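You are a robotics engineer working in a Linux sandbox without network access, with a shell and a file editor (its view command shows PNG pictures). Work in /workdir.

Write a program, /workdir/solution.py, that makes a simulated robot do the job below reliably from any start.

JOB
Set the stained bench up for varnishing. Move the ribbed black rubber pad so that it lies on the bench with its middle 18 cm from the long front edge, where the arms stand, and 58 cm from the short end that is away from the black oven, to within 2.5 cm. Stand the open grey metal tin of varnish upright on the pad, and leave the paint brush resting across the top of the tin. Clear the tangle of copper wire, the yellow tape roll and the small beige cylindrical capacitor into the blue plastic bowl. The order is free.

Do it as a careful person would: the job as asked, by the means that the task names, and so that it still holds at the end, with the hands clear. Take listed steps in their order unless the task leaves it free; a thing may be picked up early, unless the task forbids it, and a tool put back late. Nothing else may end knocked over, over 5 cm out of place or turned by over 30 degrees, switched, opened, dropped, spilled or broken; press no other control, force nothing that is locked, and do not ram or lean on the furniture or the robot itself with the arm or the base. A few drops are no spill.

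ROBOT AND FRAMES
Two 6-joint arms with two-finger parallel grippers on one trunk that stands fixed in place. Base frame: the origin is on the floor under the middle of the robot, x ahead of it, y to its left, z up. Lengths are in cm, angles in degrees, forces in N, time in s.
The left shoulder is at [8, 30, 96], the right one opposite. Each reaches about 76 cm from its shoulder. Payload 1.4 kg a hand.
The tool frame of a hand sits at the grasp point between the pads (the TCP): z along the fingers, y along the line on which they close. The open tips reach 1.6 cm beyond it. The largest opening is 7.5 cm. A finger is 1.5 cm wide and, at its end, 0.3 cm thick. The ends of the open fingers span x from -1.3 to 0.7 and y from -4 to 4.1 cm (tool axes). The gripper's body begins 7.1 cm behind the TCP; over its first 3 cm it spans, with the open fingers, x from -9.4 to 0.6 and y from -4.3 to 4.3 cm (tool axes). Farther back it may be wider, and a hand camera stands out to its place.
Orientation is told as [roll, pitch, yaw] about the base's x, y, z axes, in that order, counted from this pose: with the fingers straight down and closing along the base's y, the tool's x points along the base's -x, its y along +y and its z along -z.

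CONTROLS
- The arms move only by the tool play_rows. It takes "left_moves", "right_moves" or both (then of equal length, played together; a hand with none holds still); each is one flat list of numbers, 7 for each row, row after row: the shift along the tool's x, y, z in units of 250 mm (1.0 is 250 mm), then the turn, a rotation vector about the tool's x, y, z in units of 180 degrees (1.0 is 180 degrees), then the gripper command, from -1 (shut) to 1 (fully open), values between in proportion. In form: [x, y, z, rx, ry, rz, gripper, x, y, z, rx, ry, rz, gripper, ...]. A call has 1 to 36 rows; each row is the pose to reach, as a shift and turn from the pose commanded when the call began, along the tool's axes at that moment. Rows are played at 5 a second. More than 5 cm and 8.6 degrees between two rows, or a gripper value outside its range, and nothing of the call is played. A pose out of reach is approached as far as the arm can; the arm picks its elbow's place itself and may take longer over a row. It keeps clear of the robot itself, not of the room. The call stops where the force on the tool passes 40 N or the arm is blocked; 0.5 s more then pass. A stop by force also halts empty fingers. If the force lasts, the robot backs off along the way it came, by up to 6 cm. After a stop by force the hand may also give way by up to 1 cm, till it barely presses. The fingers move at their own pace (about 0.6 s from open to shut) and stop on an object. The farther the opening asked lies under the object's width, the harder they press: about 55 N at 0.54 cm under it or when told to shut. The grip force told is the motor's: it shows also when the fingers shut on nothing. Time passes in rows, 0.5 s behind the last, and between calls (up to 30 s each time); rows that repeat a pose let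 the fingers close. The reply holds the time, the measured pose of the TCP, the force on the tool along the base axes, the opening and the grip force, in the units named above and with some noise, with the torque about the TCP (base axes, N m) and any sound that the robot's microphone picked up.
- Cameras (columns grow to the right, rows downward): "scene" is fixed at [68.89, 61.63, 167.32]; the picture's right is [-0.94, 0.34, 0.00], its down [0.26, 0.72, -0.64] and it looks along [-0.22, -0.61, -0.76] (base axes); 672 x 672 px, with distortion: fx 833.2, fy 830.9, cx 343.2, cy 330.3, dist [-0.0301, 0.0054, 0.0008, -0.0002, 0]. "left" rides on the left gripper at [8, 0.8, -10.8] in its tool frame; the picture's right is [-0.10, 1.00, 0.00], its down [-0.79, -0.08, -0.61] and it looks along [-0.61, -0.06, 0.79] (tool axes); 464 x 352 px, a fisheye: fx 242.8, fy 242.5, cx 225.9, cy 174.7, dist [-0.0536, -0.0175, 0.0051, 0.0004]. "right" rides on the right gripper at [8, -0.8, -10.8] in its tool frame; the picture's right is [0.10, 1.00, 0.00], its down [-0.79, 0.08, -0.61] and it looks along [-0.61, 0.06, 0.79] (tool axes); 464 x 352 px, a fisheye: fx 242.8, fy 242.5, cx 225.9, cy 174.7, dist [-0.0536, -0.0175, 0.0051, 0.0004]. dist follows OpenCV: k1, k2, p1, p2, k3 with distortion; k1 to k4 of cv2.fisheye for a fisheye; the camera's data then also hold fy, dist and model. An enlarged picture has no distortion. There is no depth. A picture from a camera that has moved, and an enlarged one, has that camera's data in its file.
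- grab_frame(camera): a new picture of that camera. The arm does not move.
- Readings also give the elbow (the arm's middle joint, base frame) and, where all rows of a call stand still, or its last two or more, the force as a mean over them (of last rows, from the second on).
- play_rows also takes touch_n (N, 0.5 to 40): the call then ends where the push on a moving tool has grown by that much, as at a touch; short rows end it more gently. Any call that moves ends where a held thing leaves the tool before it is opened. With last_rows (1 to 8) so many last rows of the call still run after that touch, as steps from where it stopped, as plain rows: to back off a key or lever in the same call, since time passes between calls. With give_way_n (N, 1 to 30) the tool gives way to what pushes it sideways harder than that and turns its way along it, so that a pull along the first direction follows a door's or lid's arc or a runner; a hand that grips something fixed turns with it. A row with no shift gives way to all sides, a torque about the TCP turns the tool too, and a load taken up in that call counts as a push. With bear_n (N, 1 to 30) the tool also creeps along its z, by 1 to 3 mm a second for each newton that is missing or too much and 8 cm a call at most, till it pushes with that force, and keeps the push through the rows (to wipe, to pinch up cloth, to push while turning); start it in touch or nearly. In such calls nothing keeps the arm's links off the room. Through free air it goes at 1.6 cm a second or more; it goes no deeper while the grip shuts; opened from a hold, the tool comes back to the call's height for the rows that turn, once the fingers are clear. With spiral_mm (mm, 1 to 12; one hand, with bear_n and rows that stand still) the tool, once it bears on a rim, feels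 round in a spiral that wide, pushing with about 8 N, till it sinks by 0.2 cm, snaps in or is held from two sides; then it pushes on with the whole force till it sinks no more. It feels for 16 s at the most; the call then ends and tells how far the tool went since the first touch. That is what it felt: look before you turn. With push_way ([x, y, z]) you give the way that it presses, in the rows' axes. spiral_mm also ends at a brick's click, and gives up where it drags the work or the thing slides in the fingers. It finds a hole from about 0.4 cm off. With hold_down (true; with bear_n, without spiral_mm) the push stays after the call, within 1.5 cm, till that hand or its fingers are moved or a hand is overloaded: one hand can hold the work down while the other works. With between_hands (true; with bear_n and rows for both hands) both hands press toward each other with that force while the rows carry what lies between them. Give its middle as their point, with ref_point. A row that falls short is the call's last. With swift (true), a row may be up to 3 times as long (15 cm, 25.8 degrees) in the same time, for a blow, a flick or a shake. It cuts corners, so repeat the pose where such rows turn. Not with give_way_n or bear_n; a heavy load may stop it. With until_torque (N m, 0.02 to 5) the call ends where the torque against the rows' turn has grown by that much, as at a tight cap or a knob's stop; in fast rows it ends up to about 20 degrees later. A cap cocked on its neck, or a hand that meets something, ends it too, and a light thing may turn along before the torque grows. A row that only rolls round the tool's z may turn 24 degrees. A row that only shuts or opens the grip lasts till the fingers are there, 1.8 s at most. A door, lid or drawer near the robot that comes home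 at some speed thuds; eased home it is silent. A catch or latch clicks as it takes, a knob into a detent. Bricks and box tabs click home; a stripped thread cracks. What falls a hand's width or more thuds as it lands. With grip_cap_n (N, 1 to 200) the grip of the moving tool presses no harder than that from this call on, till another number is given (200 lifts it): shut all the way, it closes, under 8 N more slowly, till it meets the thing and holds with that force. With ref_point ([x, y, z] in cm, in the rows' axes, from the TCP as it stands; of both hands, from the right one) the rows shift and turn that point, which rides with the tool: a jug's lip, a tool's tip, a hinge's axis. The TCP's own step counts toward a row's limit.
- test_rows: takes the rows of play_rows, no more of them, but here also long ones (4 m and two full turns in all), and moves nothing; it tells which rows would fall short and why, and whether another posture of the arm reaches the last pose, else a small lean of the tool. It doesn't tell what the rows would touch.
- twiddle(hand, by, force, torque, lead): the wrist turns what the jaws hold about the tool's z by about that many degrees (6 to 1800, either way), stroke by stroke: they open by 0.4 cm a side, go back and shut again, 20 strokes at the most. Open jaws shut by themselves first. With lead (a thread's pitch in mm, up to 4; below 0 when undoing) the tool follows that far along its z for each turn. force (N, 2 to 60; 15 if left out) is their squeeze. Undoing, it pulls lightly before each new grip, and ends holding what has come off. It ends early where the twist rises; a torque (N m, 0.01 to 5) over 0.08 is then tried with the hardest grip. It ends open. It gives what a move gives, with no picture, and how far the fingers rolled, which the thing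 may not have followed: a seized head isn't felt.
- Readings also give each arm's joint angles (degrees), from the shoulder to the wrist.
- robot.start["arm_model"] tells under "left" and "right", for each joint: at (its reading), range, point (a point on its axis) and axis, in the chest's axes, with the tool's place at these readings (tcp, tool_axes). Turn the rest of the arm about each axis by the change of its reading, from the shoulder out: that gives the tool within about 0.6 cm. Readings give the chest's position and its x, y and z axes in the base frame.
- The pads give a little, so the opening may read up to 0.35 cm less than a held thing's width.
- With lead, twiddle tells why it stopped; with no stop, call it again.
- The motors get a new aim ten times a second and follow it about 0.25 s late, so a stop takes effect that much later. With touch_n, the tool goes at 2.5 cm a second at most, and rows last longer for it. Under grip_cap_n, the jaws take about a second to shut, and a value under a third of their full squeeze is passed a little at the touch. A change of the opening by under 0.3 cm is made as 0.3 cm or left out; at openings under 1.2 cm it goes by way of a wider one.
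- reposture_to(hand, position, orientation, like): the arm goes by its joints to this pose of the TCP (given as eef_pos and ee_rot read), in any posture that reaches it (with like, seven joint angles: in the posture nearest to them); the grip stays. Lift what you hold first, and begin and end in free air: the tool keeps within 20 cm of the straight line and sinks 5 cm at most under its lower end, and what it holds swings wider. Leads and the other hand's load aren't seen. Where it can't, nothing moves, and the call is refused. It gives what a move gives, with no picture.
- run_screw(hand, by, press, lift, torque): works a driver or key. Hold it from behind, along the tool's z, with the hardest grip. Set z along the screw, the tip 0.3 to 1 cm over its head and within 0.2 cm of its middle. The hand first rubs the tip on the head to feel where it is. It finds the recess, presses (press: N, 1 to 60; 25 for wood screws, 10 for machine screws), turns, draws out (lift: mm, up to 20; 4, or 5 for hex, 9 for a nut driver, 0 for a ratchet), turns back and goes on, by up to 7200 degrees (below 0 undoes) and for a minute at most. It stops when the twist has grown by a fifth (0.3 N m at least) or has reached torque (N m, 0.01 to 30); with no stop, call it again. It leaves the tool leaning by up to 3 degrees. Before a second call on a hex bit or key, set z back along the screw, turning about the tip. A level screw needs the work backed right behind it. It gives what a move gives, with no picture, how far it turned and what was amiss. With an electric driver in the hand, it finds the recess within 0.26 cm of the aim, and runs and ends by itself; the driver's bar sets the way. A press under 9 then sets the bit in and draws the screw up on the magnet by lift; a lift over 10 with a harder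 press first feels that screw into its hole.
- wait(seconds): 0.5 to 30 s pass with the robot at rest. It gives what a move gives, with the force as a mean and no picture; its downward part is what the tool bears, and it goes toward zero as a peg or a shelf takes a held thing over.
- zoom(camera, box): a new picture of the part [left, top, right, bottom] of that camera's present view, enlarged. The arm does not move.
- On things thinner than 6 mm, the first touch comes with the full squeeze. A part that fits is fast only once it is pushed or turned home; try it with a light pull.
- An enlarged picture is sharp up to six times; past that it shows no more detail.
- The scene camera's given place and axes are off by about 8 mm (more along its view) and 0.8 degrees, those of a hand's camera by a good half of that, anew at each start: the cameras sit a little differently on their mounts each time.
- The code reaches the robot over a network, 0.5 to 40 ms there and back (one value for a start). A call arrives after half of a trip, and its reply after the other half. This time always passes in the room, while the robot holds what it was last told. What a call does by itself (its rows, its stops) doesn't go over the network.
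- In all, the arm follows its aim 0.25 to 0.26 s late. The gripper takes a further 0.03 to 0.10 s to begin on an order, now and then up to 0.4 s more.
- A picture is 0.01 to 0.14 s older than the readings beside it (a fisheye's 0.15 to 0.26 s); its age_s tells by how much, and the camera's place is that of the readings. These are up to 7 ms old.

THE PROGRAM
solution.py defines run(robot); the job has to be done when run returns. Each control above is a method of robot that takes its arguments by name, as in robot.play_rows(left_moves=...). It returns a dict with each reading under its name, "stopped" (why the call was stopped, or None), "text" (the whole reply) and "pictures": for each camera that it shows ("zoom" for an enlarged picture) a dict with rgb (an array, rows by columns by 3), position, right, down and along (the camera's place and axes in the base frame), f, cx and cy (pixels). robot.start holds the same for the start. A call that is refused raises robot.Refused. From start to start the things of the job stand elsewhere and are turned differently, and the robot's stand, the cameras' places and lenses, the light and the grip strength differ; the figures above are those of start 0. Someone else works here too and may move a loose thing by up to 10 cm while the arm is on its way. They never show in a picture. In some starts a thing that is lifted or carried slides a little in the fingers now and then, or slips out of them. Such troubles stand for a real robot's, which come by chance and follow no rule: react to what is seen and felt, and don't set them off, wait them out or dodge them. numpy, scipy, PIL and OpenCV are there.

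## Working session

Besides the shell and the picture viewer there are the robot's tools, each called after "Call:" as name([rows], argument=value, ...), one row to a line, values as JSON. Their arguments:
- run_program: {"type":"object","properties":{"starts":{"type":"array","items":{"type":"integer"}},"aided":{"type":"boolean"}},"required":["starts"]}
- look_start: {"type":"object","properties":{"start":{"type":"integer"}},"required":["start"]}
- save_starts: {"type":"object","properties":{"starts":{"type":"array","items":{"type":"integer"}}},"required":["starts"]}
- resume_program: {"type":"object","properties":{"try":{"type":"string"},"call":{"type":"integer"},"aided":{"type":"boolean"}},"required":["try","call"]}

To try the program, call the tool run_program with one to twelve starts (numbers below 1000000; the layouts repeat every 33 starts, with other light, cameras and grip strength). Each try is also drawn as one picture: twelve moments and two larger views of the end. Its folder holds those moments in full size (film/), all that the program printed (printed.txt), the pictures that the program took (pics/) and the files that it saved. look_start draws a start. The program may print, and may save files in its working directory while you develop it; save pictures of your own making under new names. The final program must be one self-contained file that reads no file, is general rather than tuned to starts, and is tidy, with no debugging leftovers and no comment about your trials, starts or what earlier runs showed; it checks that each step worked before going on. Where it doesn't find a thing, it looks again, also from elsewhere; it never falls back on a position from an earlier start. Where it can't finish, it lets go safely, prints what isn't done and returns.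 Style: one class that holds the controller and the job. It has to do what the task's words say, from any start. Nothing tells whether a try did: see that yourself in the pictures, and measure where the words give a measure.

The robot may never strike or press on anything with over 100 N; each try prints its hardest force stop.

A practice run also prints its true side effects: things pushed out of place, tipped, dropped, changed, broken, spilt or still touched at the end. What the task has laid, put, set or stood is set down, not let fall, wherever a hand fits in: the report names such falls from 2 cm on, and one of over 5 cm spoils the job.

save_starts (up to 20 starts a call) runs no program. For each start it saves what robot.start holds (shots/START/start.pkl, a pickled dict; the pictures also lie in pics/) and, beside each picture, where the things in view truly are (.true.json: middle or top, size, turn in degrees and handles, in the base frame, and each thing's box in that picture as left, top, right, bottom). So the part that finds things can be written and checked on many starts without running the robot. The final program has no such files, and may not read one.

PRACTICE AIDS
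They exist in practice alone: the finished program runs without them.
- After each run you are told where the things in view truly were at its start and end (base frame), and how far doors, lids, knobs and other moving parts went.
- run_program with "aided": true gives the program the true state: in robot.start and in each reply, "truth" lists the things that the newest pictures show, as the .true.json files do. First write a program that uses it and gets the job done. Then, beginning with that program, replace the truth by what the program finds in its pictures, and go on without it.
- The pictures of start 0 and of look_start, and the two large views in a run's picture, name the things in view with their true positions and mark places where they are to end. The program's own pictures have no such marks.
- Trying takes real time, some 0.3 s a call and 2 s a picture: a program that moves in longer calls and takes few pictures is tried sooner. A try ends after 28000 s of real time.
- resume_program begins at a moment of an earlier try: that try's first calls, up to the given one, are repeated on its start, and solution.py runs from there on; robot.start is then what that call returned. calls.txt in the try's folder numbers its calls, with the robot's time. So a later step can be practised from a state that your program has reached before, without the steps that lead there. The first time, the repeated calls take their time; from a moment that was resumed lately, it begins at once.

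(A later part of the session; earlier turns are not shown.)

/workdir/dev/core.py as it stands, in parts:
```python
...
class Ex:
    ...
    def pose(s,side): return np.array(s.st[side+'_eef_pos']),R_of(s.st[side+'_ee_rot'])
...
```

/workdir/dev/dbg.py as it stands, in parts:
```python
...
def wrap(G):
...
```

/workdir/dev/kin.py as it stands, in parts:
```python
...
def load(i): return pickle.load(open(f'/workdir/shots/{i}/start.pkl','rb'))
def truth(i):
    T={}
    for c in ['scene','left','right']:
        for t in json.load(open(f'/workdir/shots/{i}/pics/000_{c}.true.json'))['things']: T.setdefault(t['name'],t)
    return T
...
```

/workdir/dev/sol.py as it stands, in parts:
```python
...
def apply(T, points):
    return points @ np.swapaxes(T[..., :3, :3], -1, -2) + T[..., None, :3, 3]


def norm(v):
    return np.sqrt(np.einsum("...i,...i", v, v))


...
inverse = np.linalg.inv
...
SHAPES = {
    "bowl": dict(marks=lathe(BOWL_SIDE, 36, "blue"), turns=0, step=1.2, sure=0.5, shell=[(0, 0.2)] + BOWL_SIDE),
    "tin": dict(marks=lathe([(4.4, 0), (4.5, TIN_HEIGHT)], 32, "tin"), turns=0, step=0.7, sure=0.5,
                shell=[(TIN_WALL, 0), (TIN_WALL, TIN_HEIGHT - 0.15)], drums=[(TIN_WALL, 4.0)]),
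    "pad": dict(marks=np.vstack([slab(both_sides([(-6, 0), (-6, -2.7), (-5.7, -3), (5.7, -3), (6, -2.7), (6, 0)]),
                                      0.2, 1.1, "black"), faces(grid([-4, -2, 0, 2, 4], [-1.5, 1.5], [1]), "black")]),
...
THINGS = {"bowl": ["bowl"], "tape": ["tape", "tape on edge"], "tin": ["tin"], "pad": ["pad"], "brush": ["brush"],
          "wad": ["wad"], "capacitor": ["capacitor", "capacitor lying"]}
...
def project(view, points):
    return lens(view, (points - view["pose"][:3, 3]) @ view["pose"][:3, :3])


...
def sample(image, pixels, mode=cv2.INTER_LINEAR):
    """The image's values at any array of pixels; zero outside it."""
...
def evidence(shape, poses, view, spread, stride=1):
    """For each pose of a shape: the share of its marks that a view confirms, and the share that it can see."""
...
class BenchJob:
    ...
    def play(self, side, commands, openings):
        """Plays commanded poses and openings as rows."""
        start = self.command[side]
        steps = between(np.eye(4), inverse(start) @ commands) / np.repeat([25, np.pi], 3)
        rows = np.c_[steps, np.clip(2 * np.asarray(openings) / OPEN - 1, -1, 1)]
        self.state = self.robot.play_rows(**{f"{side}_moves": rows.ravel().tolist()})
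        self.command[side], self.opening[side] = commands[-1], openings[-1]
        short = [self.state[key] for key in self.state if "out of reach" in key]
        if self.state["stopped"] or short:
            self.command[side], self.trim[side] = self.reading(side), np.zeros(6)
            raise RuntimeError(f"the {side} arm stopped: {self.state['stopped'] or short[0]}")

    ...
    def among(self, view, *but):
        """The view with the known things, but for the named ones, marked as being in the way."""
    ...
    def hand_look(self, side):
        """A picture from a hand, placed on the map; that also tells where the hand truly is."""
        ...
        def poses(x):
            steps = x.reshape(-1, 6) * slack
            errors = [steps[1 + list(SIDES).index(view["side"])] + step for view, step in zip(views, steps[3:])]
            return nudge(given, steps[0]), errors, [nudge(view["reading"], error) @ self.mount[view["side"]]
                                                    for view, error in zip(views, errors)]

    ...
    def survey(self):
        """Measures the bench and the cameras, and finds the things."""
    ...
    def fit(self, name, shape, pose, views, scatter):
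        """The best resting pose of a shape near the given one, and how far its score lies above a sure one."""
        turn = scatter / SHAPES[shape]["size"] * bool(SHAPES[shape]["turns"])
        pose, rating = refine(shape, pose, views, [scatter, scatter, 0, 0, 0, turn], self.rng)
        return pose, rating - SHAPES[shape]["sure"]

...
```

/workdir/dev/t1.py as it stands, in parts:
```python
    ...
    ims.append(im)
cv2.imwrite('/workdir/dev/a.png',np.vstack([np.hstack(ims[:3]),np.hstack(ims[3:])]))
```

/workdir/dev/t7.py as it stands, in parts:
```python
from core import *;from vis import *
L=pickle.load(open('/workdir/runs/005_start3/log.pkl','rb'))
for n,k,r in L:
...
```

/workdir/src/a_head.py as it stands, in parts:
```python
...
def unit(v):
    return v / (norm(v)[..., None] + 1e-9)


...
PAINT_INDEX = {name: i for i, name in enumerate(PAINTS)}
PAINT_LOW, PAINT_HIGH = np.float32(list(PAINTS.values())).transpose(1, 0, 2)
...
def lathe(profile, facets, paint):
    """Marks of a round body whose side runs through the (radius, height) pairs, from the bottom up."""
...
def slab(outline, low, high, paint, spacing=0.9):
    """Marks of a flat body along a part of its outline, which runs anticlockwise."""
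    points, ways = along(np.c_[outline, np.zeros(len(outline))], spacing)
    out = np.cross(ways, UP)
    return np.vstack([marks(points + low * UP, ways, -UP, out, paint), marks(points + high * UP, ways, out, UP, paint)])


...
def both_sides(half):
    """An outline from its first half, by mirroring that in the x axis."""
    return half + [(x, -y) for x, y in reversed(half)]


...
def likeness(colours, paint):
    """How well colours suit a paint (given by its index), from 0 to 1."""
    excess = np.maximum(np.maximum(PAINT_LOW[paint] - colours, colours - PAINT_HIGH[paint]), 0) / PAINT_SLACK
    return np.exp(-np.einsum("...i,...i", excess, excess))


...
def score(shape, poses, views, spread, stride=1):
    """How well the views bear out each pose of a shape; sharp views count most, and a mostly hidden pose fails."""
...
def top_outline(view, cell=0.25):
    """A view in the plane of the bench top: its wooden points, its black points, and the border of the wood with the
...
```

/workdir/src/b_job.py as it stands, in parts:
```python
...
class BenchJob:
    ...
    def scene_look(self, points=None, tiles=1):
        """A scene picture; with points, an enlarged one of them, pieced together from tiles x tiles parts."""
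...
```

Call:
run_program(starts=[0,23,8], aided=true)

```text
start 0: the program ran to its end; ended at 51 s after 33 calls; force stops 0; side effects: none; picture: runs/007_start0/film.png
truly, at the start (base frame, cm): copper wire wad middle [58.5, -9.6, 90.5], turned 38.0 degrees; canopy blue top [49.1, -25.1, 90.4], turned 18.0 degrees; yellow tape roll middle [60.9, -4.0, 90.9], turned -175.0 degrees; spent capacitor middle [39.6, 11.0, 92.7], turned 137.0 degrees; rubber pad middle [60.4, 2.6, 90.7], turned 180.0 degrees; varnishing bench top top [67.3, -15.0, 90.0], turned -90.0 degrees; varnish tin middle [63.2, 15.8, 93.7], turned 151.0 degrees; paint brush middle [46.8, 26.0, 90.8], turned 78.0 degrees; blue fan canopy middle [49.1, -25.1, 94.0], turned 18.0 degrees; cotton rag middle [51.7, 45.2, 90.1], its own corners [[63.0, 36.3, 90.1], [60.8, 55.9, 90.1], [41.1, 53.8, 90.1], [43.3, 34.2, 90.1]], 100% lying open; left varnishing bench drawer middle [54.6, 17.9, 77.8], slid to 0.0 (shut 0.0, open 41.5); right varnishing bench drawer middle [54.6, -47.9, 77.8], slid to 0.0 (shut 0.0, open 41.5); drying oven door middle [53.8, -57.1, 114.4], turned to -0.0 degrees (shut 0.0, open 88.0)
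truly, at the end (base frame, cm): copper wire wad middle [58.5, -9.6, 90.5], turned 38.0 degrees; canopy blue top [49.1, -25.1, 90.4], turned 18.0 degrees; yellow tape roll middle [60.9, -4.0, 90.9], turned -175.0 degrees; spent capacitor middle [39.6, 11.0, 92.7], turned 137.0 degrees; rubber pad middle [60.4, 2.6, 90.7], turned 180.0 degrees; varnishing bench top top [67.3, -15.0, 90.0], turned -90.0 degrees; varnish tin middle [63.2, 15.8, 93.7], turned 151.0 degrees; paint brush middle [46.8, 26.0, 90.8], turned 78.0 degrees; blue fan canopy middle [49.1, -25.1, 94.0], turned 18.0 degrees
truly, parts that move: left varnishing bench drawer slides from 0 (shut) to 415 (open) mm: 0 at the start, 0 to 0 on the way, 0 at the end; right varnishing bench drawer slides from 0 (shut) to 415 (open) mm: 0 at the start, 0 to 0 on the way, 0 at the end; drying oven door turns from 0 (shut) to 88 (open) degrees: -0 at the start, -0 to -0 on the way, -0 at the end

start 23: the program ran to its end; ended at 67 s after 43 calls; force stops 0; side effects: none; picture: runs/007_start23/film.png
truly, at the start (base frame, cm): copper wire wad middle [55.5, 21.4, 90.5], turned 64.0 degrees; canopy blue top [76.2, 32.7, 90.4], turned -97.0 degrees; yellow tape roll middle [52.7, 35.6, 90.9], turned 102.0 degrees; spent capacitor middle [34.7, 32.0, 92.7], turned -59.0 degrees; rubber pad middle [60.8, 56.7, 90.7], turned -135.0 degrees; varnishing bench top top [72.3, 37.0, 90.0], turned -45.0 degrees; varnish tin middle [51.2, 65.2, 93.7], turned -48.0 degrees; paint brush middle [24.2, 57.0, 90.8], turned -22.0 degrees; cotton rag middle [18.8, 68.5, 90.1], its own corners [[33.0, 70.2, 90.1], [17.6, 82.5, 90.1], [5.2, 67.1, 90.1], [20.6, 54.8, 90.1]], 100% lying open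; left varnishing bench drawer middle [40.1, 51.3, 77.8], slid to 0.0 (shut 0.0, open 41.5)
truly, at the end (base frame, cm): copper wire wad middle [55.5, 21.4, 90.5], turned 64.0 degrees; yellow tape roll middle [52.7, 35.6, 90.9], turned 102.0 degrees; spent capacitor middle [34.7, 32.0, 92.7], turned -59.0 degrees; rubber pad middle [60.8, 56.7, 90.7], turned -135.0 degrees; varnishing bench top top [72.3, 37.0, 90.0], turned -45.0 degrees; varnish tin middle [51.2, 65.2, 93.7], turned -48.0 degrees; paint brush middle [24.2, 57.0, 90.8], turned -22.0 degrees; blue fan canopy middle [76.2, 32.7, 94.0], turned -97.0 degrees
truly, parts that move: left varnishing bench drawer slides from 0 (shut) to 415 (open) mm: 0 at the start, 0 to 0 on the way, 0 at the end; drying oven door turns from 0 (shut) to 88 (open) degrees: -0 at the start, -0 to -0 on the way, -0 at the end
Traceback (most recent call last):
  File "solution.py", line 1104, in run
    J.main()
    ~~~~~~^^
  File "/workdir/dev/dbg.py", line 6, in main
    s.survey();s.report()
    ~~~~~~~~^^
  File "solution.py", line 1017, in survey
    raise RuntimeError("the bench's edges could not be measured")
RuntimeError: the bench's edges could not be measured

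start 8: the program ran to its end; ended at 61 s after 34 calls; force stops 0; side effects: none; picture: runs/007_start8/film.png
truly, at the start (base frame, cm): copper wire wad middle [41.8, 8.9, 90.5], turned 72.0 degrees; canopy blue top [54.7, -9.6, 90.4], turned -138.0 degrees; yellow tape roll middle [47.5, 14.1, 90.9], turned -155.0 degrees; spent capacitor middle [37.2, 20.9, 92.7], turned -109.0 degrees; rubber pad middle [61.4, 8.4, 90.7], turned 180.0 degrees; varnishing bench top top [67.3, -5.0, 90.0], turned -90.0 degrees; varnish tin middle [64.2, 25.7, 93.7], turned -40.0 degrees; paint brush middle [51.8, 30.3, 90.8], turned 87.0 degrees; left varnishing bench drawer middle [54.6, 27.9, 77.8], slid to 0.0 (shut 0.0, open 41.5); right varnishing bench drawer middle [54.6, -37.9, 77.8], slid to 0.0 (shut 0.0, open 41.5); blue fan canopy middle [54.7, -9.6, 94.0], turned -138.0 degrees; cotton rag middle [51.7, 55.2, 90.1], its own corners [[63.0, 46.3, 90.1], [60.8, 65.9, 90.1], [41.1, 63.8, 90.1], [43.3, 44.2, 90.1]], 100% lying open; drying oven door middle [53.8, -47.1, 114.4], turned to -0.0 degrees (shut 0.0, open 88.0)
truly, at the end (base frame, cm): copper wire wad middle [41.8, 8.9, 90.5], turned 72.0 degrees; canopy blue top [54.7, -9.6, 90.4], turned -138.0 degrees; yellow tape roll middle [47.5, 14.1, 90.9], turned -155.0 degrees; spent capacitor middle [37.2, 20.9, 92.7], turned -109.0 degrees; rubber pad middle [61.4, 8.4, 90.7], turned 180.0 degrees; varnishing bench top top [67.3, -5.0, 90.0], turned -90.0 degrees; varnish tin middle [64.2, 25.7, 93.7], turned -40.0 degrees; paint brush middle [51.8, 30.3, 90.8], turned 87.0 degrees; blue fan canopy middle [54.7, -9.6, 94.0], turned -138.0 degrees; right varnishing bench drawer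 middle [54.6, -37.9, 77.8], slid to 0.0 (shut 0.0, open 41.5); left varnishing bench drawer middle [54.6, 27.9, 77.8], slid to 0.0 (shut 0.0, open 41.5); drying oven door middle [53.8, -47.1, 114.4], turned to -0.0 degrees (shut 0.0, open 88.0)
truly, parts that move: left varnishing bench drawer slides from 0 (shut) to 415 (open) mm: 0 at the start, 0 to 0 on the way, 0 at the end; right varnishing bench drawer slides from 0 (shut) to 415 (open) mm: 0 at the start, 0 to 0 on the way, 0 at the end; drying oven door turns from 0 (shut) to 88 (open) degrees: -0 at the start, -0 to -0 on the way, -0 at the end
```

```bash
cd /workdir; for d in $(ls -d runs/* | tail -3); do echo $d; cat $d/out.txt | cut -c1-150; done
```

```text
runs/007_start0
#3 bench False -1 front -0.5 end -23.2 ang -0.2 oven 93.5
#13 search bowl -0.01 bowl [ 48.33 -24.55  90.  ] 0.3s
#13 search tin 0.21 tin [62.7  16.42 90.  ] 0.3s
#13 search pad 0.05 pad [59.86  2.96 90.  ] 0.4s
#13 search brush 0.23 brush [46.14 25.96 90.  ] 1.1s
#16 look left cam [ 48.  13. 122.] (np.int64(130), 131) True err [ 0.11  0.88 -0.41] [ 0.28  2.39 -0.41]
#16 bench False -1 front -0.6 end -18.8 ang -0.2 oven 93.7
#19 look left cam [ 45.  30. 123.] (np.int64(84), 89) True err [-0.06  0.34 -0.55] [-1.11  2.22 -0.65]
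#19 bench True -1 front -0.5 end 0.3 ang -0.2 oven 93.7
#22 look left cam [ 42.  46. 126.] (np.int64(58), 59) True err [ 0.13  0.17 -0.4 ] [-1.95  1.34 -0.54]
#22 bench True -1 front -0.5 end 0.5 ang -0.2 oven 93.7
#25 look left cam [ 48.  26. 122.] (np.int64(88), 91) True err [ 0.05  0.59 -0.3 ] [-0.52  2.38 -0.4 ]
#25 bench True -1 front -0.4 end 0.5 ang -0.2 oven 93.8
#30 look right cam [ 41. -15. 118.] (np.int64(98), 102) True err [-0.54 -0.58 -1.81] [-1.03  1.11 -1.13]
#30 bench True -1 front -0.5 end 0.5 ang -0.2 oven 93.7
#33 look right cam [ 42. -13. 128.] (np.int64(105), 109) True err [-0.62 -0.47 -1.77] [-1.1   1.02 -1.02]
#33 bench True -1 front -0.5 end 0.5 ang -0.2 oven 93.7
   mount left 0.87 [0.38 0.11 0.  ] [ 0.01  0.01 -0.04]
   mount left 0.87 [ 0.36  0.15 -0.12] [ 0.02 -0.01 -0.08]
   mount left 0.84 [ 0.36  0.11 -0.06] [ 0.02 -0.01 -0.05]
   mount left 0.86 [ 0.37  0.11 -0.03] [ 0.01  0.02 -0.06]
   mount right 0.81 [-0.76  0.36 -0.78] [ 0.04 -0.05 -0.09]
   mount right 0.57 [-0.57  0.29 -0.04] [ 0.02  0.   -0.  ]
#33 bench True -1 front -0.2 end 0.7 ang -0.1 oven 94.5
#33 search bowl 0.10 bowl [ 48.81 -25.26  90.  ] 1.9s
#33 search tape 0.26 tape [60.73 -3.86 90.  ] 5.2s
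#33 search tin 0.17 tin [63.16 16.22 90.  ] 2.2s
#33 search pad 0.00 pad [60.29  2.7  90.  ] 3.2s
#33 search brush 0.20 brush [46.51 25.84 90.  ] 9.9s
#33 search wad 0.85 wad [58.41 -9.72 90.  ] 2.4s
#33 search capacitor 0.07 capacitor [39.16 10.89 90.  ] 9.4s
goal err [-0.21  0.66  0.  ] length 95.2
   bowl [-0.29 -0.16  0.  ] 
   tape [-0.17  0.14  0.  ] 
   tin [-0.04  0.42  0.  ] 
   pad [-0.11  0.1   0.  ] 0
   brush [-0.29 -0.16  0.  ] 0
   wad [-0.09 -0.12  0.  ] 314
   capacitor [-0.44 -0.11  0.  ] 
cpu 45 calls 34
runs/007_start23
#3 bench False 1 front -80.0 end -62.8 ang -90.0 oven 110.3
#13 search bowl -0.36 bowl [68.78 26.57 90.  ] 0.3s
#13 search tin -0.10 tin [69.11 12.74 90.  ] 0.3s
#13 search pad -0.07 pad [86.06  5.97 90.  ] 0.4s
#13 search brush -0.04 brush [84.12  4.59 90.  ] 1.0s
#17 look right cam [ 30.   0. 115.] (np.int64(14), 18) True err [-1.39 -1.01 -2.15] [-1.04 -3.71 -2.29]
#17 bench False 1 front -79.8 end -62.9 ang -90.3 oven 110.7
#20 look right cam [ 34.   1. 123.] (np.int64(40), 41) True err [-0.66 -0.39 -0.2 ] [-3.4   0.47 -0.73]
#20 bench False 1 front -79.5 end -62.8 ang -90.9 oven 110.7
#23 look right cam [ 36.  -3. 119.] (np.int64(48), 48) True err [-0.72 -0.63 -0.09] [-3.49  1.06 -0.74]
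#23 bench False 1 front -79.5 end -62.8 ang -90.9 oven 110.7
#26 look right cam [ 38.   3. 122.] (np.int64(52), 53) True err [-0.58 -0.68 -0.13] [-3.7   1.   -1.21]
#26 bench False 1 front -79.4 end -62.8 ang -90.9 oven 110.7
#29 look right cam [ 40.   3. 120.] (np.int64(52), 54) True err [-0.77 -0.66 -0.34] [-3.55  1.36 -0.77]
#29 bench False 1 front -79.4 end -62.8 ang -90.9 oven 110.7
#32 look right cam [ 36.  -3. 129.] (np.int64(34), 34) True err [-0.62 -0.7  -0.55] [-3.9   1.51 -0.99]
#32 bench False 1 front -79.4 end -62.8 ang -90.9 oven 110.7
#35 look right cam [ 47.  -8. 131.] (np.int64(28), 28) True err [-0.91 -0.29 -1.35] [-3.15  3.56 -0.16]
#35 bench False 1 front -86.5 end -101.3 ang -49.1 oven 217.0
#40 look left cam [ 46.  10. 117.] (np.int64(127), 133) True err [-1.44 -1.55 -0.68] [ 1.52  0.78 -1.6 ]
#40 bench False 1 front -86.5 end -101.3 ang -49.1 oven 217.0
#43 look left cam [ 46.  14. 123.] (np.int64(149), 155) True err [-1.6  -1.88 -0.93] [ 1.64  0.72 -1.78]
#43 bench False 1 front -84.7 end -64.3 ang -83.6 oven 149.0
   mount left 0.77 [-0.24 -0.36 -0.28] [ 0.02 -0.03 -0.01]
   mount left 0.83 [-0.23 -0.33 -0.28] [ 0.03 -0.04 -0.09]
   mount right 0.79 [ 0.29 -0.07  0.56] [ 0.03 -0.01 -0.05]
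   mount right 0.79 [ 0.28 -0.07  0.55] [ 0.05 -0.02 -0.07]
   mount right 0.81 [ 0.29 -0.04  0.55] [ 0.01 -0.02 -0.08]
   mount right 0.80 [ 0.29 -0.06  0.58] [ 0.03 -0.02 -0.08]
   mount right 0.80 [ 0.29 -0.04  0.56] [ 0.04 -0.02 -0.08]
   mount right 0.79 [ 0.26 -0.04  0.5 ] [ 0.02 -0.04 -0.17]
   mount right 0.75 [0.24 0.03 0.45] [ 0.02 -0.03 -0.15]
#43 bench False 1 front -83.8 end -63.9 ang -83.6 oven 153.0
Traceback (most recent call last):
  File "solution.py", line 1104, in run
    J.main()
    ~~~~~~^^
  File "/workdir/dev/dbg.py", line 6, in main
    s.survey();s.report()
    ~~~~~~~~^^
  File "solution.py", line 1017, in survey
    raise RuntimeError("the bench's edges could not be measured")
RuntimeError: the bench's edges could not be measured
cpu 15 calls 44
runs/007_start8
#3 bench False -1 front 0.6 end 4.1 ang -0.9 oven 86.0
#13 search bowl -0.01 bowl [56.62 -8.83 90.  ] 0.3s
#13 search tin 0.19 tin [66.89 27.52 90.  ] 0.3s
#13 search pad 0.18 pad [ 84.22 -18.33  90.  ] 0.4s
#13 search brush 0.10 brush [54.33 31.85 90.  ] 1.4s
#17 look left cam [ 42.   9. 124.] (np.int64(81), 101) True err [0.54 0.46 0.95] [-1.76 -3.58 -0.5 ]
#17 bench True -1 front 2.0 end 3.7 ang -0.2 oven 93.7
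#20 look left cam [ 47.  44. 124.] (np.int64(133), 180) True err [1.95 2.08 1.16] [ 1.21 -4.21 -0.68]
#20 bench True -1 front 2.1 end 3.7 ang -0.3 oven 93.6
#23 look left cam [ 49.  44. 120.] (np.int64(144), 190) True err [1.92 2.34 0.9 ] [ 1.17 -4.33 -0.4 ]
#23 bench True -1 front 2.1 end 3.8 ang -0.3 oven 93.6
#26 look left cam [ 47.  10. 123.] (np.int64(76), 106) True err [0.87 0.35 1.17] [-1.61 -3.15 -0.38]
#26 bench True -1 front 2.0 end 3.8 ang -0.4 oven 93.8
#31 look right cam [ 44. -14. 123.] (np.int64(69), 81) True err [0.08 1.29 1.5 ] [ 5.79 -3.63 -4.86]
#31 bench True -1 front 2.0 end 3.8 ang -0.4 oven 93.8
#34 look right cam [ 44. -12. 115.] (np.int64(70), 85) True err [0.41 1.12 1.47] [ 5.11 -3.13 -5.27]
#34 bench True -1 front 2.0 end 3.8 ang -0.5 oven 93.8
   mount left 0.80 [ 0.18  0.07 -0.56] [ 0.   -0.02 -0.14]
   mount left 0.83 [ 0.22 -0.03 -0.37] [ 0.02  0.02 -0.01]
   mount left 0.84 [ 0.23 -0.03 -0.36] [ 0.02  0.03 -0.03]
   mount left 0.85 [ 0.19  0.02 -0.48] [ 0.02 -0.02 -0.06]
   mount right 0.34 [ 0.02  0.14 -0.08] [-0.01  0.04 -0.08]
   mount right 0.73 [ 0.    0.12 -0.1 ] [-0.02 -0.03 -0.22]
#34 bench True -1 front 0.9 end -0.9 ang 0.3 oven 94.8
#34 search bowl -0.05 bowl [55.5  -9.81 90.  ] 1.9s
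#34 search tape -0.16 tape on edge [47.57 12.94 90.  ] 4.8s
#34 search tin 0.18 tin [64.71 25.4  90.  ] 2.0s
#34 search pad -0.01 pad [ 82.58 -18.55  90.  ] 2.9s
#34 search brush 0.15 brush [52.39 29.32 90.  ] 9.3s
#34 search wad 0.78 wad [42.64  8.58 90.  ] 2.2s
#34 search capacitor -0.04 capacitor [50.53 11.24 90.  ] 9.4s
goal err [ 0.97 -0.86  0.  ] length 93.8
   bowl MISSING
   tape MISSING
   tin [ 0.51 -0.3   0.  ] 
   pad MISSING
   brush [ 0.59 -0.98  0.  ] 1
   wad [ 0.84 -0.32  0.  ] 339
   capacitor MISSING
cpu 44 calls 35
```

```bash
cd /workdir; cat > dev/rep.py <<'E'
"""offline replay of a logged try: pictures in order, moves skipped"""
import sys;sys.path.insert(0,'/workdir/dev')
import sol,pickle,tr,dbg,numpy as np,cv2
from sol import *
np.set_printoptions(precision=2, suppress=True, linewidth=200)
class Rob:
    Refused=Exception
    def __init__(s,d):
        s.all=pickle.load(open(d+'/log.pkl','rb'));s.i=0;s.start=s.all[0][2];s.state=s.start;s.truth=tr.poses(s.start.get('truth',[]))
        for n,k,r in s.all[:45]:
            for a,b in tr.poses(r.get('truth',[])).items(): s.truth.setdefault(a,b)
    @property
    def log(s): return s.all[:s.i+1]
    def skip(s):
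        while s.i+1<len(s.all) and s.all[s.i+1][0] in('play_rows','wait'): s.i+=1;s.state=s.all[s.i][2]
        return s.state
    def wait(s,**k): return s.skip()
    def pic(s,**k):
        s.skip();s.i+=1;n,k,r=s.all[s.i];s.truth.update(tr.poses(r.get('truth',[])));return r
    grab_frame=zoom=pic
    def peek(s):
        s.skip();return s.all[s.i+1][1].get('camera') if s.i+1<len(s.all) else None
D=dbg.wrap(vars(sol))
class Rep(D):
    quiet=False
    def park(s,side): s.state=s.robot.skip()
    def look_at(s,side,*a,**k):
        if s.robot.peek()!=side: return None
        return s.hand_look(side)
    def find_all(s,views,names):
        s.views=views
        if s.use_truth:
            for n in names: s.things[n]=(n,s.robot.truth[n])
            for n in names: s.things[n]=(n,s.fit(n,n,s.things[n][1],[s.among(v,n) for v in views],1.2)[0])
        else: super().find_all(views,names)
def job(d,use_truth=True):
    J=Rep(Rob(d));J.use_truth=use_truth;return J
def rgb(v):
    c=v['colours'];L,a,b=c[...,0],c[...,1],c[...,2];g=L-(a-b)/3
    return np.clip(np.exp(np.stack([g+a,g,g-b],-1))*[200,180,160]-8,0,255).astype(np.uint8)
def crop(v,shape,pose,size=330,draw=True,pad=1.25):
    rows=SHAPES[shape]['marks'];P=apply(pose,rows[:,:3]);px=project(v,P)
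    c=(px.min(0)+px.max(0))/2;h=np.ptp(px,axis=0).max()/2*pad+4;k=size/2/h
    M=np.array([[k,0,size/2-k*c[0]],[0,k,size/2-k*c[1]]])
    if 'rgb' not in v['cache']: v['cache']['rgb']=rgb(v)
    im=cv2.warpAffine(v['cache']['rgb'],M,(size,size),flags=cv2.INTER_CUBIC)
    eye=apply(inverse(pose),v['pose'][None,:3,3])[0]
    f=np.sum((eye-rows[:,:3])*rows[:,6:9],1)>0;o=np.sum((eye-rows[:,:3])*rows[:,9:12],1)>0
    act=(f!=o)|(f&(rows[:,13]==1))|(rows[:,13]==2)
    free=sample(v['free'],px,cv2.INTER_NEAREST)>norm(P-v['pose'][:3,3])
    if draw:
        for p,fr in zip(px[act]@M[:,:2].T+M[:,2],free[act]): cv2.circle(im,(int(p[0]*4),int(p[1]*4)),5,(0,255,0) if fr else (255,0,0),-1,cv2.LINE_AA,2)
        a,b=evidence(shape,pose[None],v,.14)
        cv2.putText(im,'%.2f/%.2f'%(a[0]/max(b[0],1e-3),b[0]),(3,16),0,.55,(255,255,0),1,cv2.LINE_AA)
    return im
def sheet(ims,cols,path='/workdir/dev/a.png'):
    ims=list(ims);ims+=[0*ims[0]]*(-len(ims)%cols)
    cv2.imwrite(path,np.vstack([np.hstack(ims[j:j+cols]) for j in range(0,len(ims),cols)])[...,::-1])
E
cat > dev/t12.py <<'E'
from rep import *
import io,contextlib
ims=[]
for d in sys.argv[1:]:
    J=job(d)
    with contextlib.redirect_stdout(io.StringIO()): J.survey()
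    for v in (J.views[0],J.views[1],J.views[-1]):
        for n in THINGS: ims.append(crop(J.among(v,n),n,J.things[n][1],270))
sheet(ims,7)
E
cd dev; python3 t12.py ../runs/007_start0 ../runs/007_start8
```

```text
(no output)
```

View /workdir/dev/a.png

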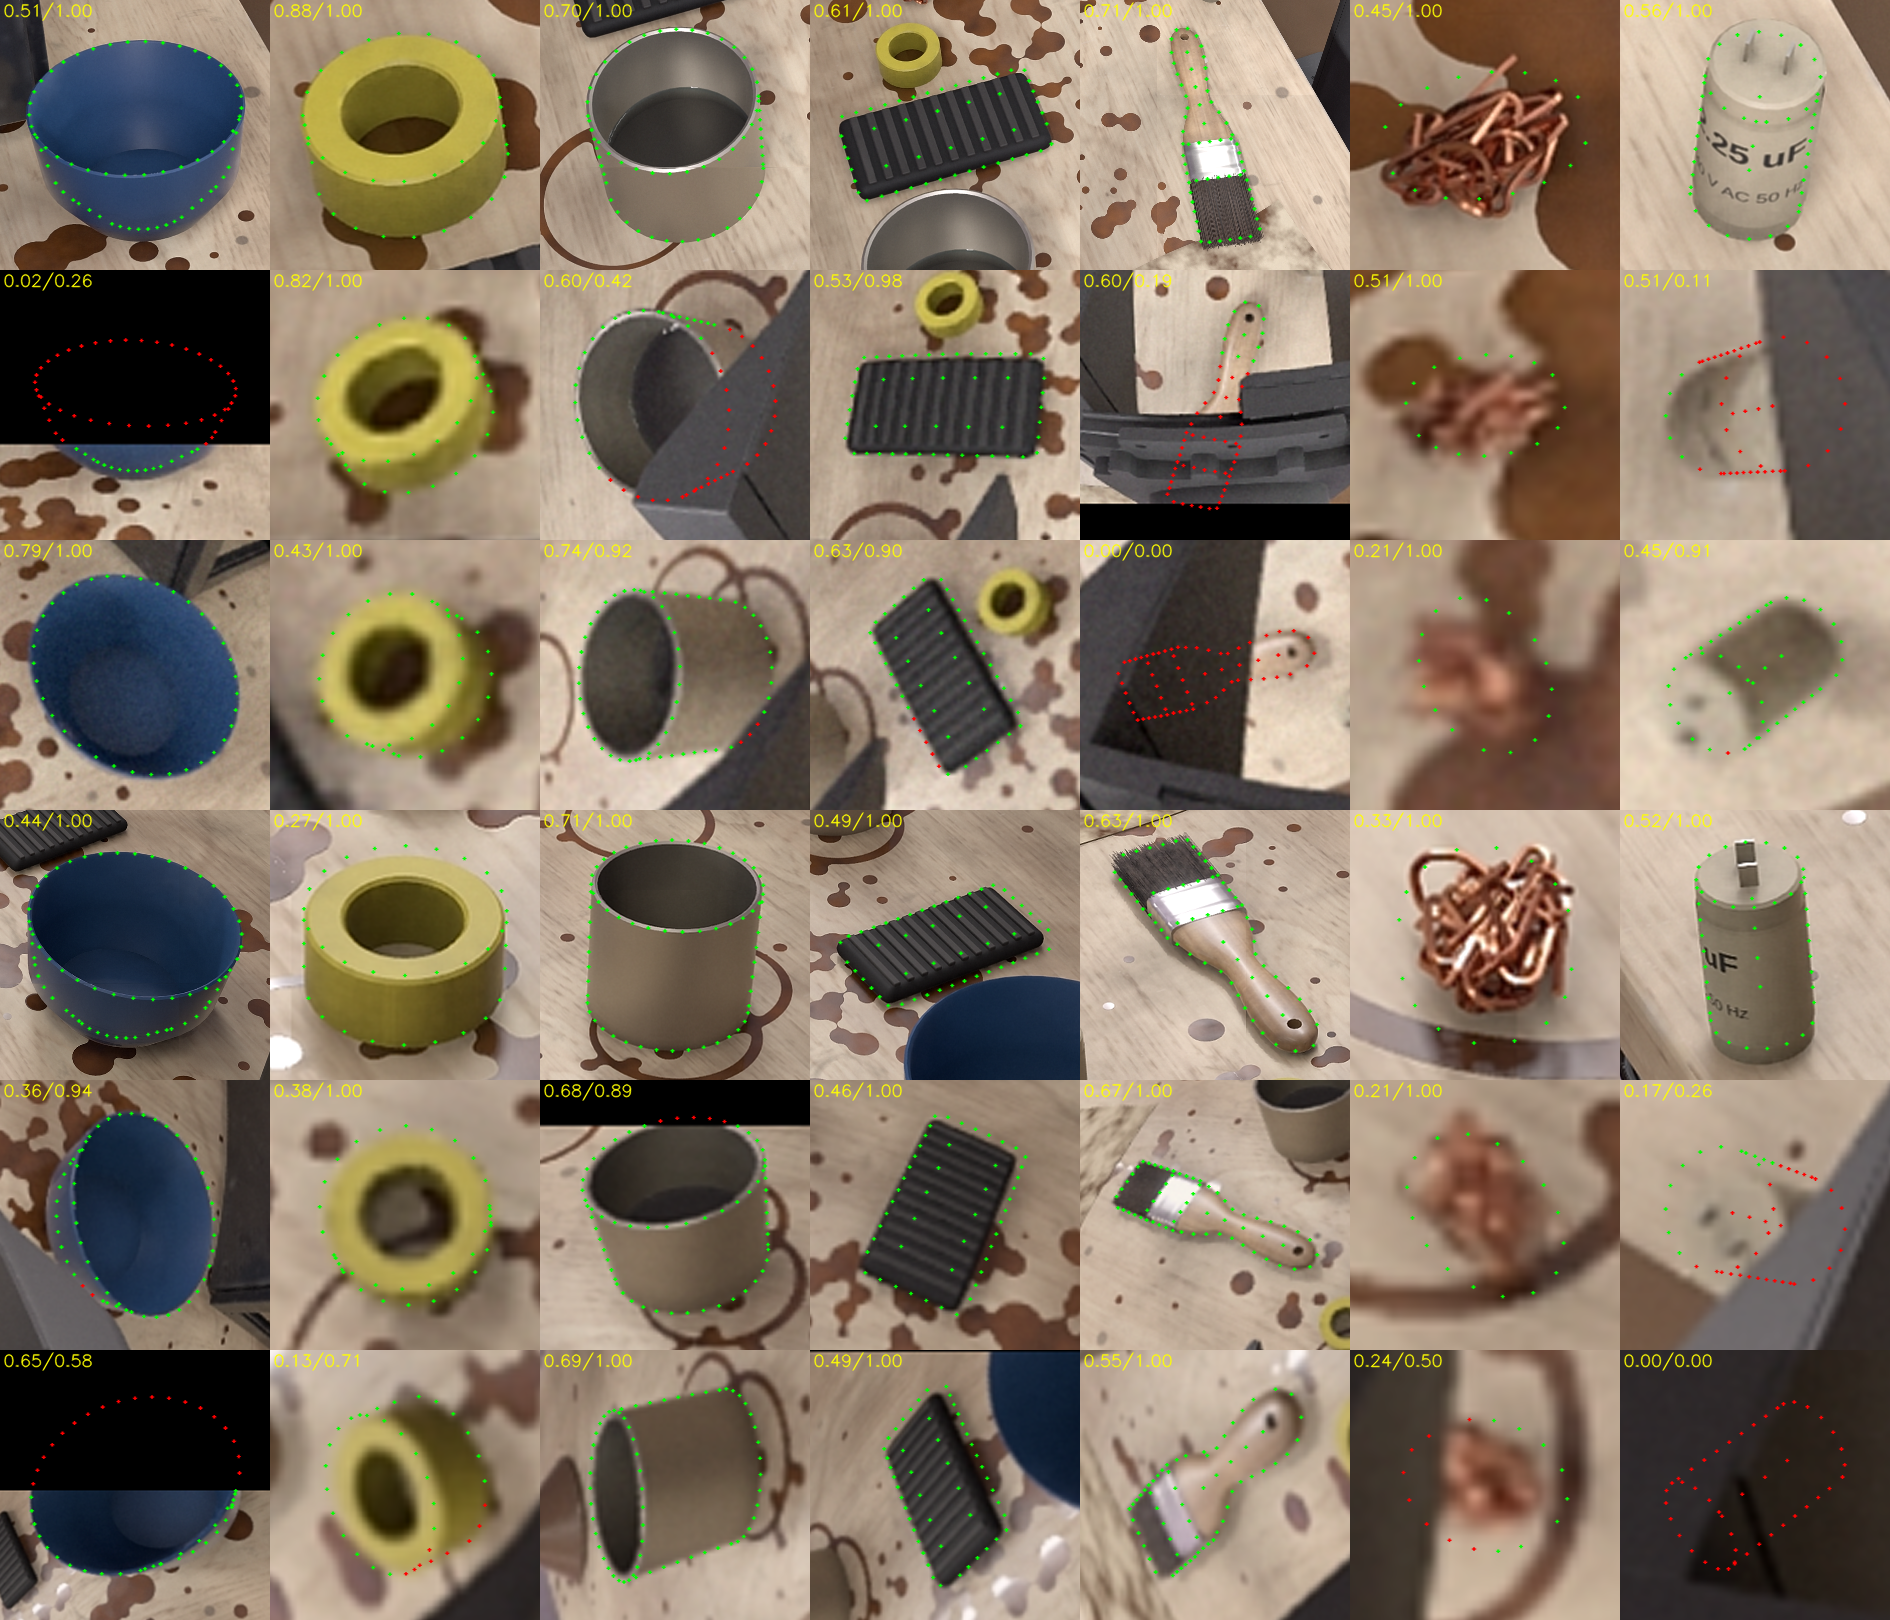

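```bash
cd /workdir/dev; cat > t13.py <<'E'
from rep import *
import io,contextlib
from scipy.optimize import minimize
Js=[]
lo,hi=PAINT_LOW.copy(),PAINT_HIGH.copy()
I=PAINT_INDEX
PAINT_LOW[I['yellow']]=(-1.5,-.2,.2);PAINT_HIGH[I['yellow']]=(.4,.15,2)
PAINT_HIGH[I['blue']]=(0,-.12,-.3);PAINT_HIGH[I['black']]=(-.65,.03,.03)
for d in sys.argv[1:]:
    J=job(d)
    with contextlib.redirect_stdout(io.StringIO()): J.survey()
    Js.append(J)
def pad(p):
    a,b,c,z0,z1=p
    return slab(both_sides([(-a,0),(-a,-b+c),(-a+c,-b),(a-c,-b),(a,-b+c),(a,0)]),z0,z1,'black')
M={'bowl':(lambda p:lathe([(p[0],0),(p[1],1.5),(p[2],3.8),(p[3],p[4])],36,'blue'),[3.9,5.5,6.7,7.4,8]),
 'pad':(pad,[5.9,2.9,.3,.2,1.1]),
 'tin':(lambda p:lathe([(p[0],0),(p[1],p[2])],32,'tin'),[4.4,4.5,7.5]),
 'tape':(lambda p:lathe([(p[0],0),(p[0],p[1])],20,'yellow'),[2,1.8]),
 'capacitor':(lambda p:lathe([(p[0],0),(p[0],p[1])],16,'beige'),[1.4,4.8])}
for n,(f,p) in M.items():
    V=[[J.among(v,n) for v in J.views] for J in Js];p=np.array(p,float)
    for it in range(2):
        SHAPES[n]['marks']=np.float32(f(p))
        P=[J.fit(n,n,J.things[n][1],v,.4)[0] for J,v in zip(Js,V)]
        def c(q):
            SHAPES[n]['marks']=np.float32(f(q));return -np.mean([score(n,T[None],v,s)[0] for T,v in zip(P,V) for s in (.08,.2)])
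        r=minimize(c,p,method='Nelder-Mead',options=dict(initial_simplex=np.vstack([p,p+.2*np.eye(len(p))]),maxfev=150));p=r.x
    print(n,p,-r.fun)
    for J,T in zip(Js,P): J.things[n]=(n,T)
import collections
A=collections.defaultdict(list)
for J in Js:
  for n in THINGS:
    T=J.things[n][1];rows=SHAPES[n]['marks']
    for v in J.views:
        w=J.among(v,n);eye=apply(inverse(T),v['pose'][None,:3,3])[0];s=rows[:,:3]-eye
        f=np.sum(-s*rows[:,6:9],1)>0;o=np.sum(-s*rows[:,9:12],1)>0;act=(f!=o)|(f&(rows[:,13]==1))|(rows[:,13]==2)
        ac=unit(np.cross(rows[:,3:6],s));ac*=(np.sign(np.sum(ac*rows[:,6:9],1))*(rows[:,13]!=2)*np.maximum(.25,1.8*norm(s)/v['f'][0]))[:,None]
        px=project(v,apply(T,rows[:,:3]-ac));act&=sample(w['free'],px,cv2.INTER_NEAREST)>norm(s)
        C=sample(v['colours'],px)
        for k,i in I.items():
            m=act&(rows[:,12]==i)
            if m.any(): A[k].append(C[m])
for k,a in A.items():
    a=np.vstack(a);print(k,len(a),*[np.percentile(a[:,j],[2,10,50,90,98]) for j in range(3)])
E
python3 t13.py ../runs/007_start0 ../runs/007_start8; python3 - <<'E'
import cv2,numpy as np
a=cv2.imread('/workdir/runs/007_start23/pics/003_scene.png');b=cv2.imread('/workdir/runs/007_start8/pics/003_scene.png')
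cv2.imwrite('/workdir/dev/a.png',np.hstack([a,b]))
E
```

```text
bowl [4.07 5.82 6.34 7.38 7.95] 0.7229519958269006
pad [5.95 2.93 0.54 0.47 0.85] 0.8257601057433342
tin [4.46 4.23 7.5 ] 0.7133554223184504
tape [1.98 1.74] 0.8653777325656314
capacitor [1.39 5.19] 0.45080429001232286
blue 362 [-1.7  -1.47 -0.97 -0.65 -0.57] [-0.65 -0.58 -0.41 -0.13 -0.05] [-0.62 -0.57 -0.45 -0.25 -0.12]
yellow 323 [-1.04 -0.79 -0.2  -0.06  0.07] [-0.04 -0.03 -0.02  0.02  0.06] [0.28 0.34 0.53 0.7  0.77]
tin 744 [-1.53 -1.3  -0.76 -0.34 -0.17] [-0.06 -0.04  0.    0.06  0.08] [-0.14 -0.08  0.01  0.1   0.26]
black 421 [-1.95 -1.66 -1.25 -0.9  -0.75] [-0.09 -0.07 -0.04  0.01  0.04] [-0.18 -0.15 -0.1  -0.02  0.11]
bristle 229 [-1.23 -1.13 -0.86 -0.63 -0.38] [-0.06 -0.03  0.02  0.07  0.09] [-0.14 -0.12 -0.06 -0.01 -0.  ]
steel 127 [-0.88 -0.47 -0.17  0.22  0.46] [-0.09 -0.08 -0.04 -0.    0.04] [-0.18 -0.15 -0.11 -0.06  0.03]
handle 233 [-0.72 -0.39 -0.17 -0.02  0.15] [-0.03  0.03  0.06  0.1   0.12] [-0.07 -0.    0.06  0.1   0.14]
copper 136 [-1.46 -1.15 -0.52 -0.06  0.1 ] [0.04 0.07 0.23 0.38 0.59] [-0.01  0.03  0.1   0.28  0.43]
beige 358 [-1.14 -0.64 -0.18  0.05  0.1 ] [-0.04 -0.04 -0.01  0.03  0.06] [-0.03 -0.01  0.02  0.12  0.27][ WARN:0@0.006] global loadsave.cpp:275 findDecoder imread_('/workdir/runs/007_start23/pics/003_scene.png'): can't open/read file: check file path/integrity
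[ WARN:0@0.006] global loadsave.cpp:275 findDecoder imread_('/workdir/runs/007_start8/pics/003_scene.png'): can't open/read file: check file path/integrity
Traceback (most recent call last):
  File "<stdin>", line 3, in <module>
cv2.error: OpenCV(4.12.0) :-1: error: (-5:Bad argument) in function 'imwrite'
> Overload resolution failed:
>  - img data type = object is not supported
>  - Expected Ptr<cv::UMat> for argument 'img'
```

View /workdir/dev/a.png

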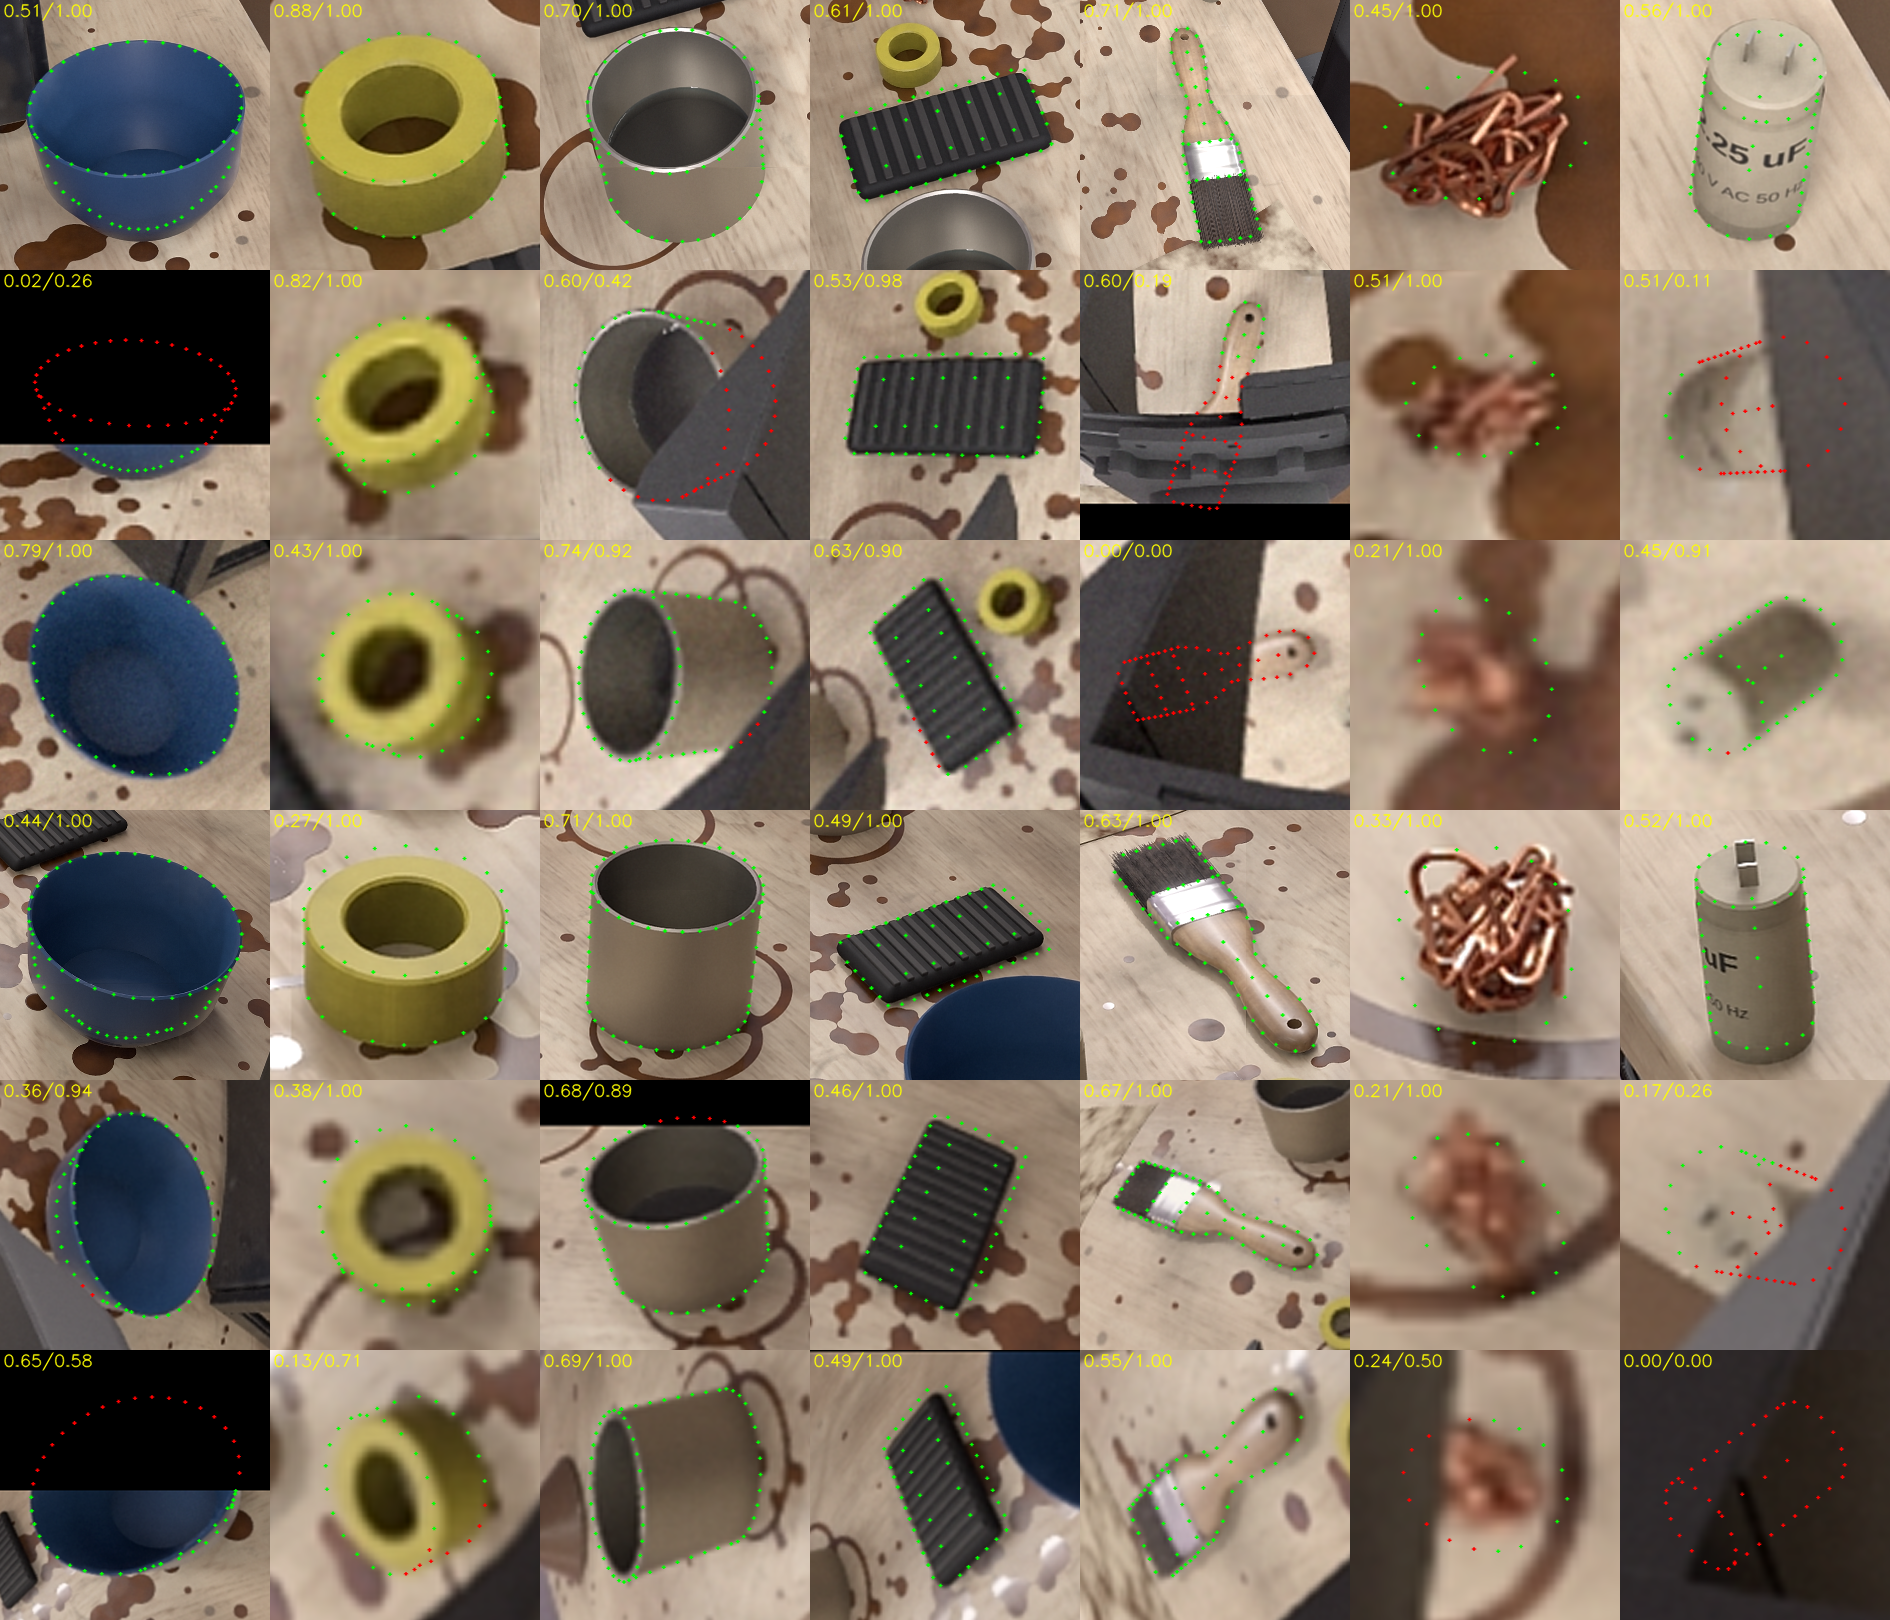

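```bash
cd /workdir/dev; ls ../runs/007_start23/pics | head -12; python3 - <<'E'
from rep import *
J=job('../runs/007_start23');J.park('left');v=J.scene_look()
im=rgb(v);w=likeness(v['colours'],0)>.5
im[w,1]=np.minimum(im[w,1].astype(int)+40,255);im[v['free']==0,2]=255
wood,dark,b,n,be=top_outline(v)
px=project(v,np.c_[b,0*b[:,0]+90])
for p,f in zip(px.astype(int),np.sum(b*n,1)<0): cv2.circle(im,tuple(map(int,p)),1,(255,0,0) if f else (255,255,0))
cv2.imwrite('a.png',im[...,::-1])
E
```

```text
000_left.json
000_left.png
000_right.json
000_right.png
000_scene.json
000_scene.png
004_scene.json
004_scene.png
005_zoom.json
005_zoom.png
006_zoom.json
006_zoom.png
```

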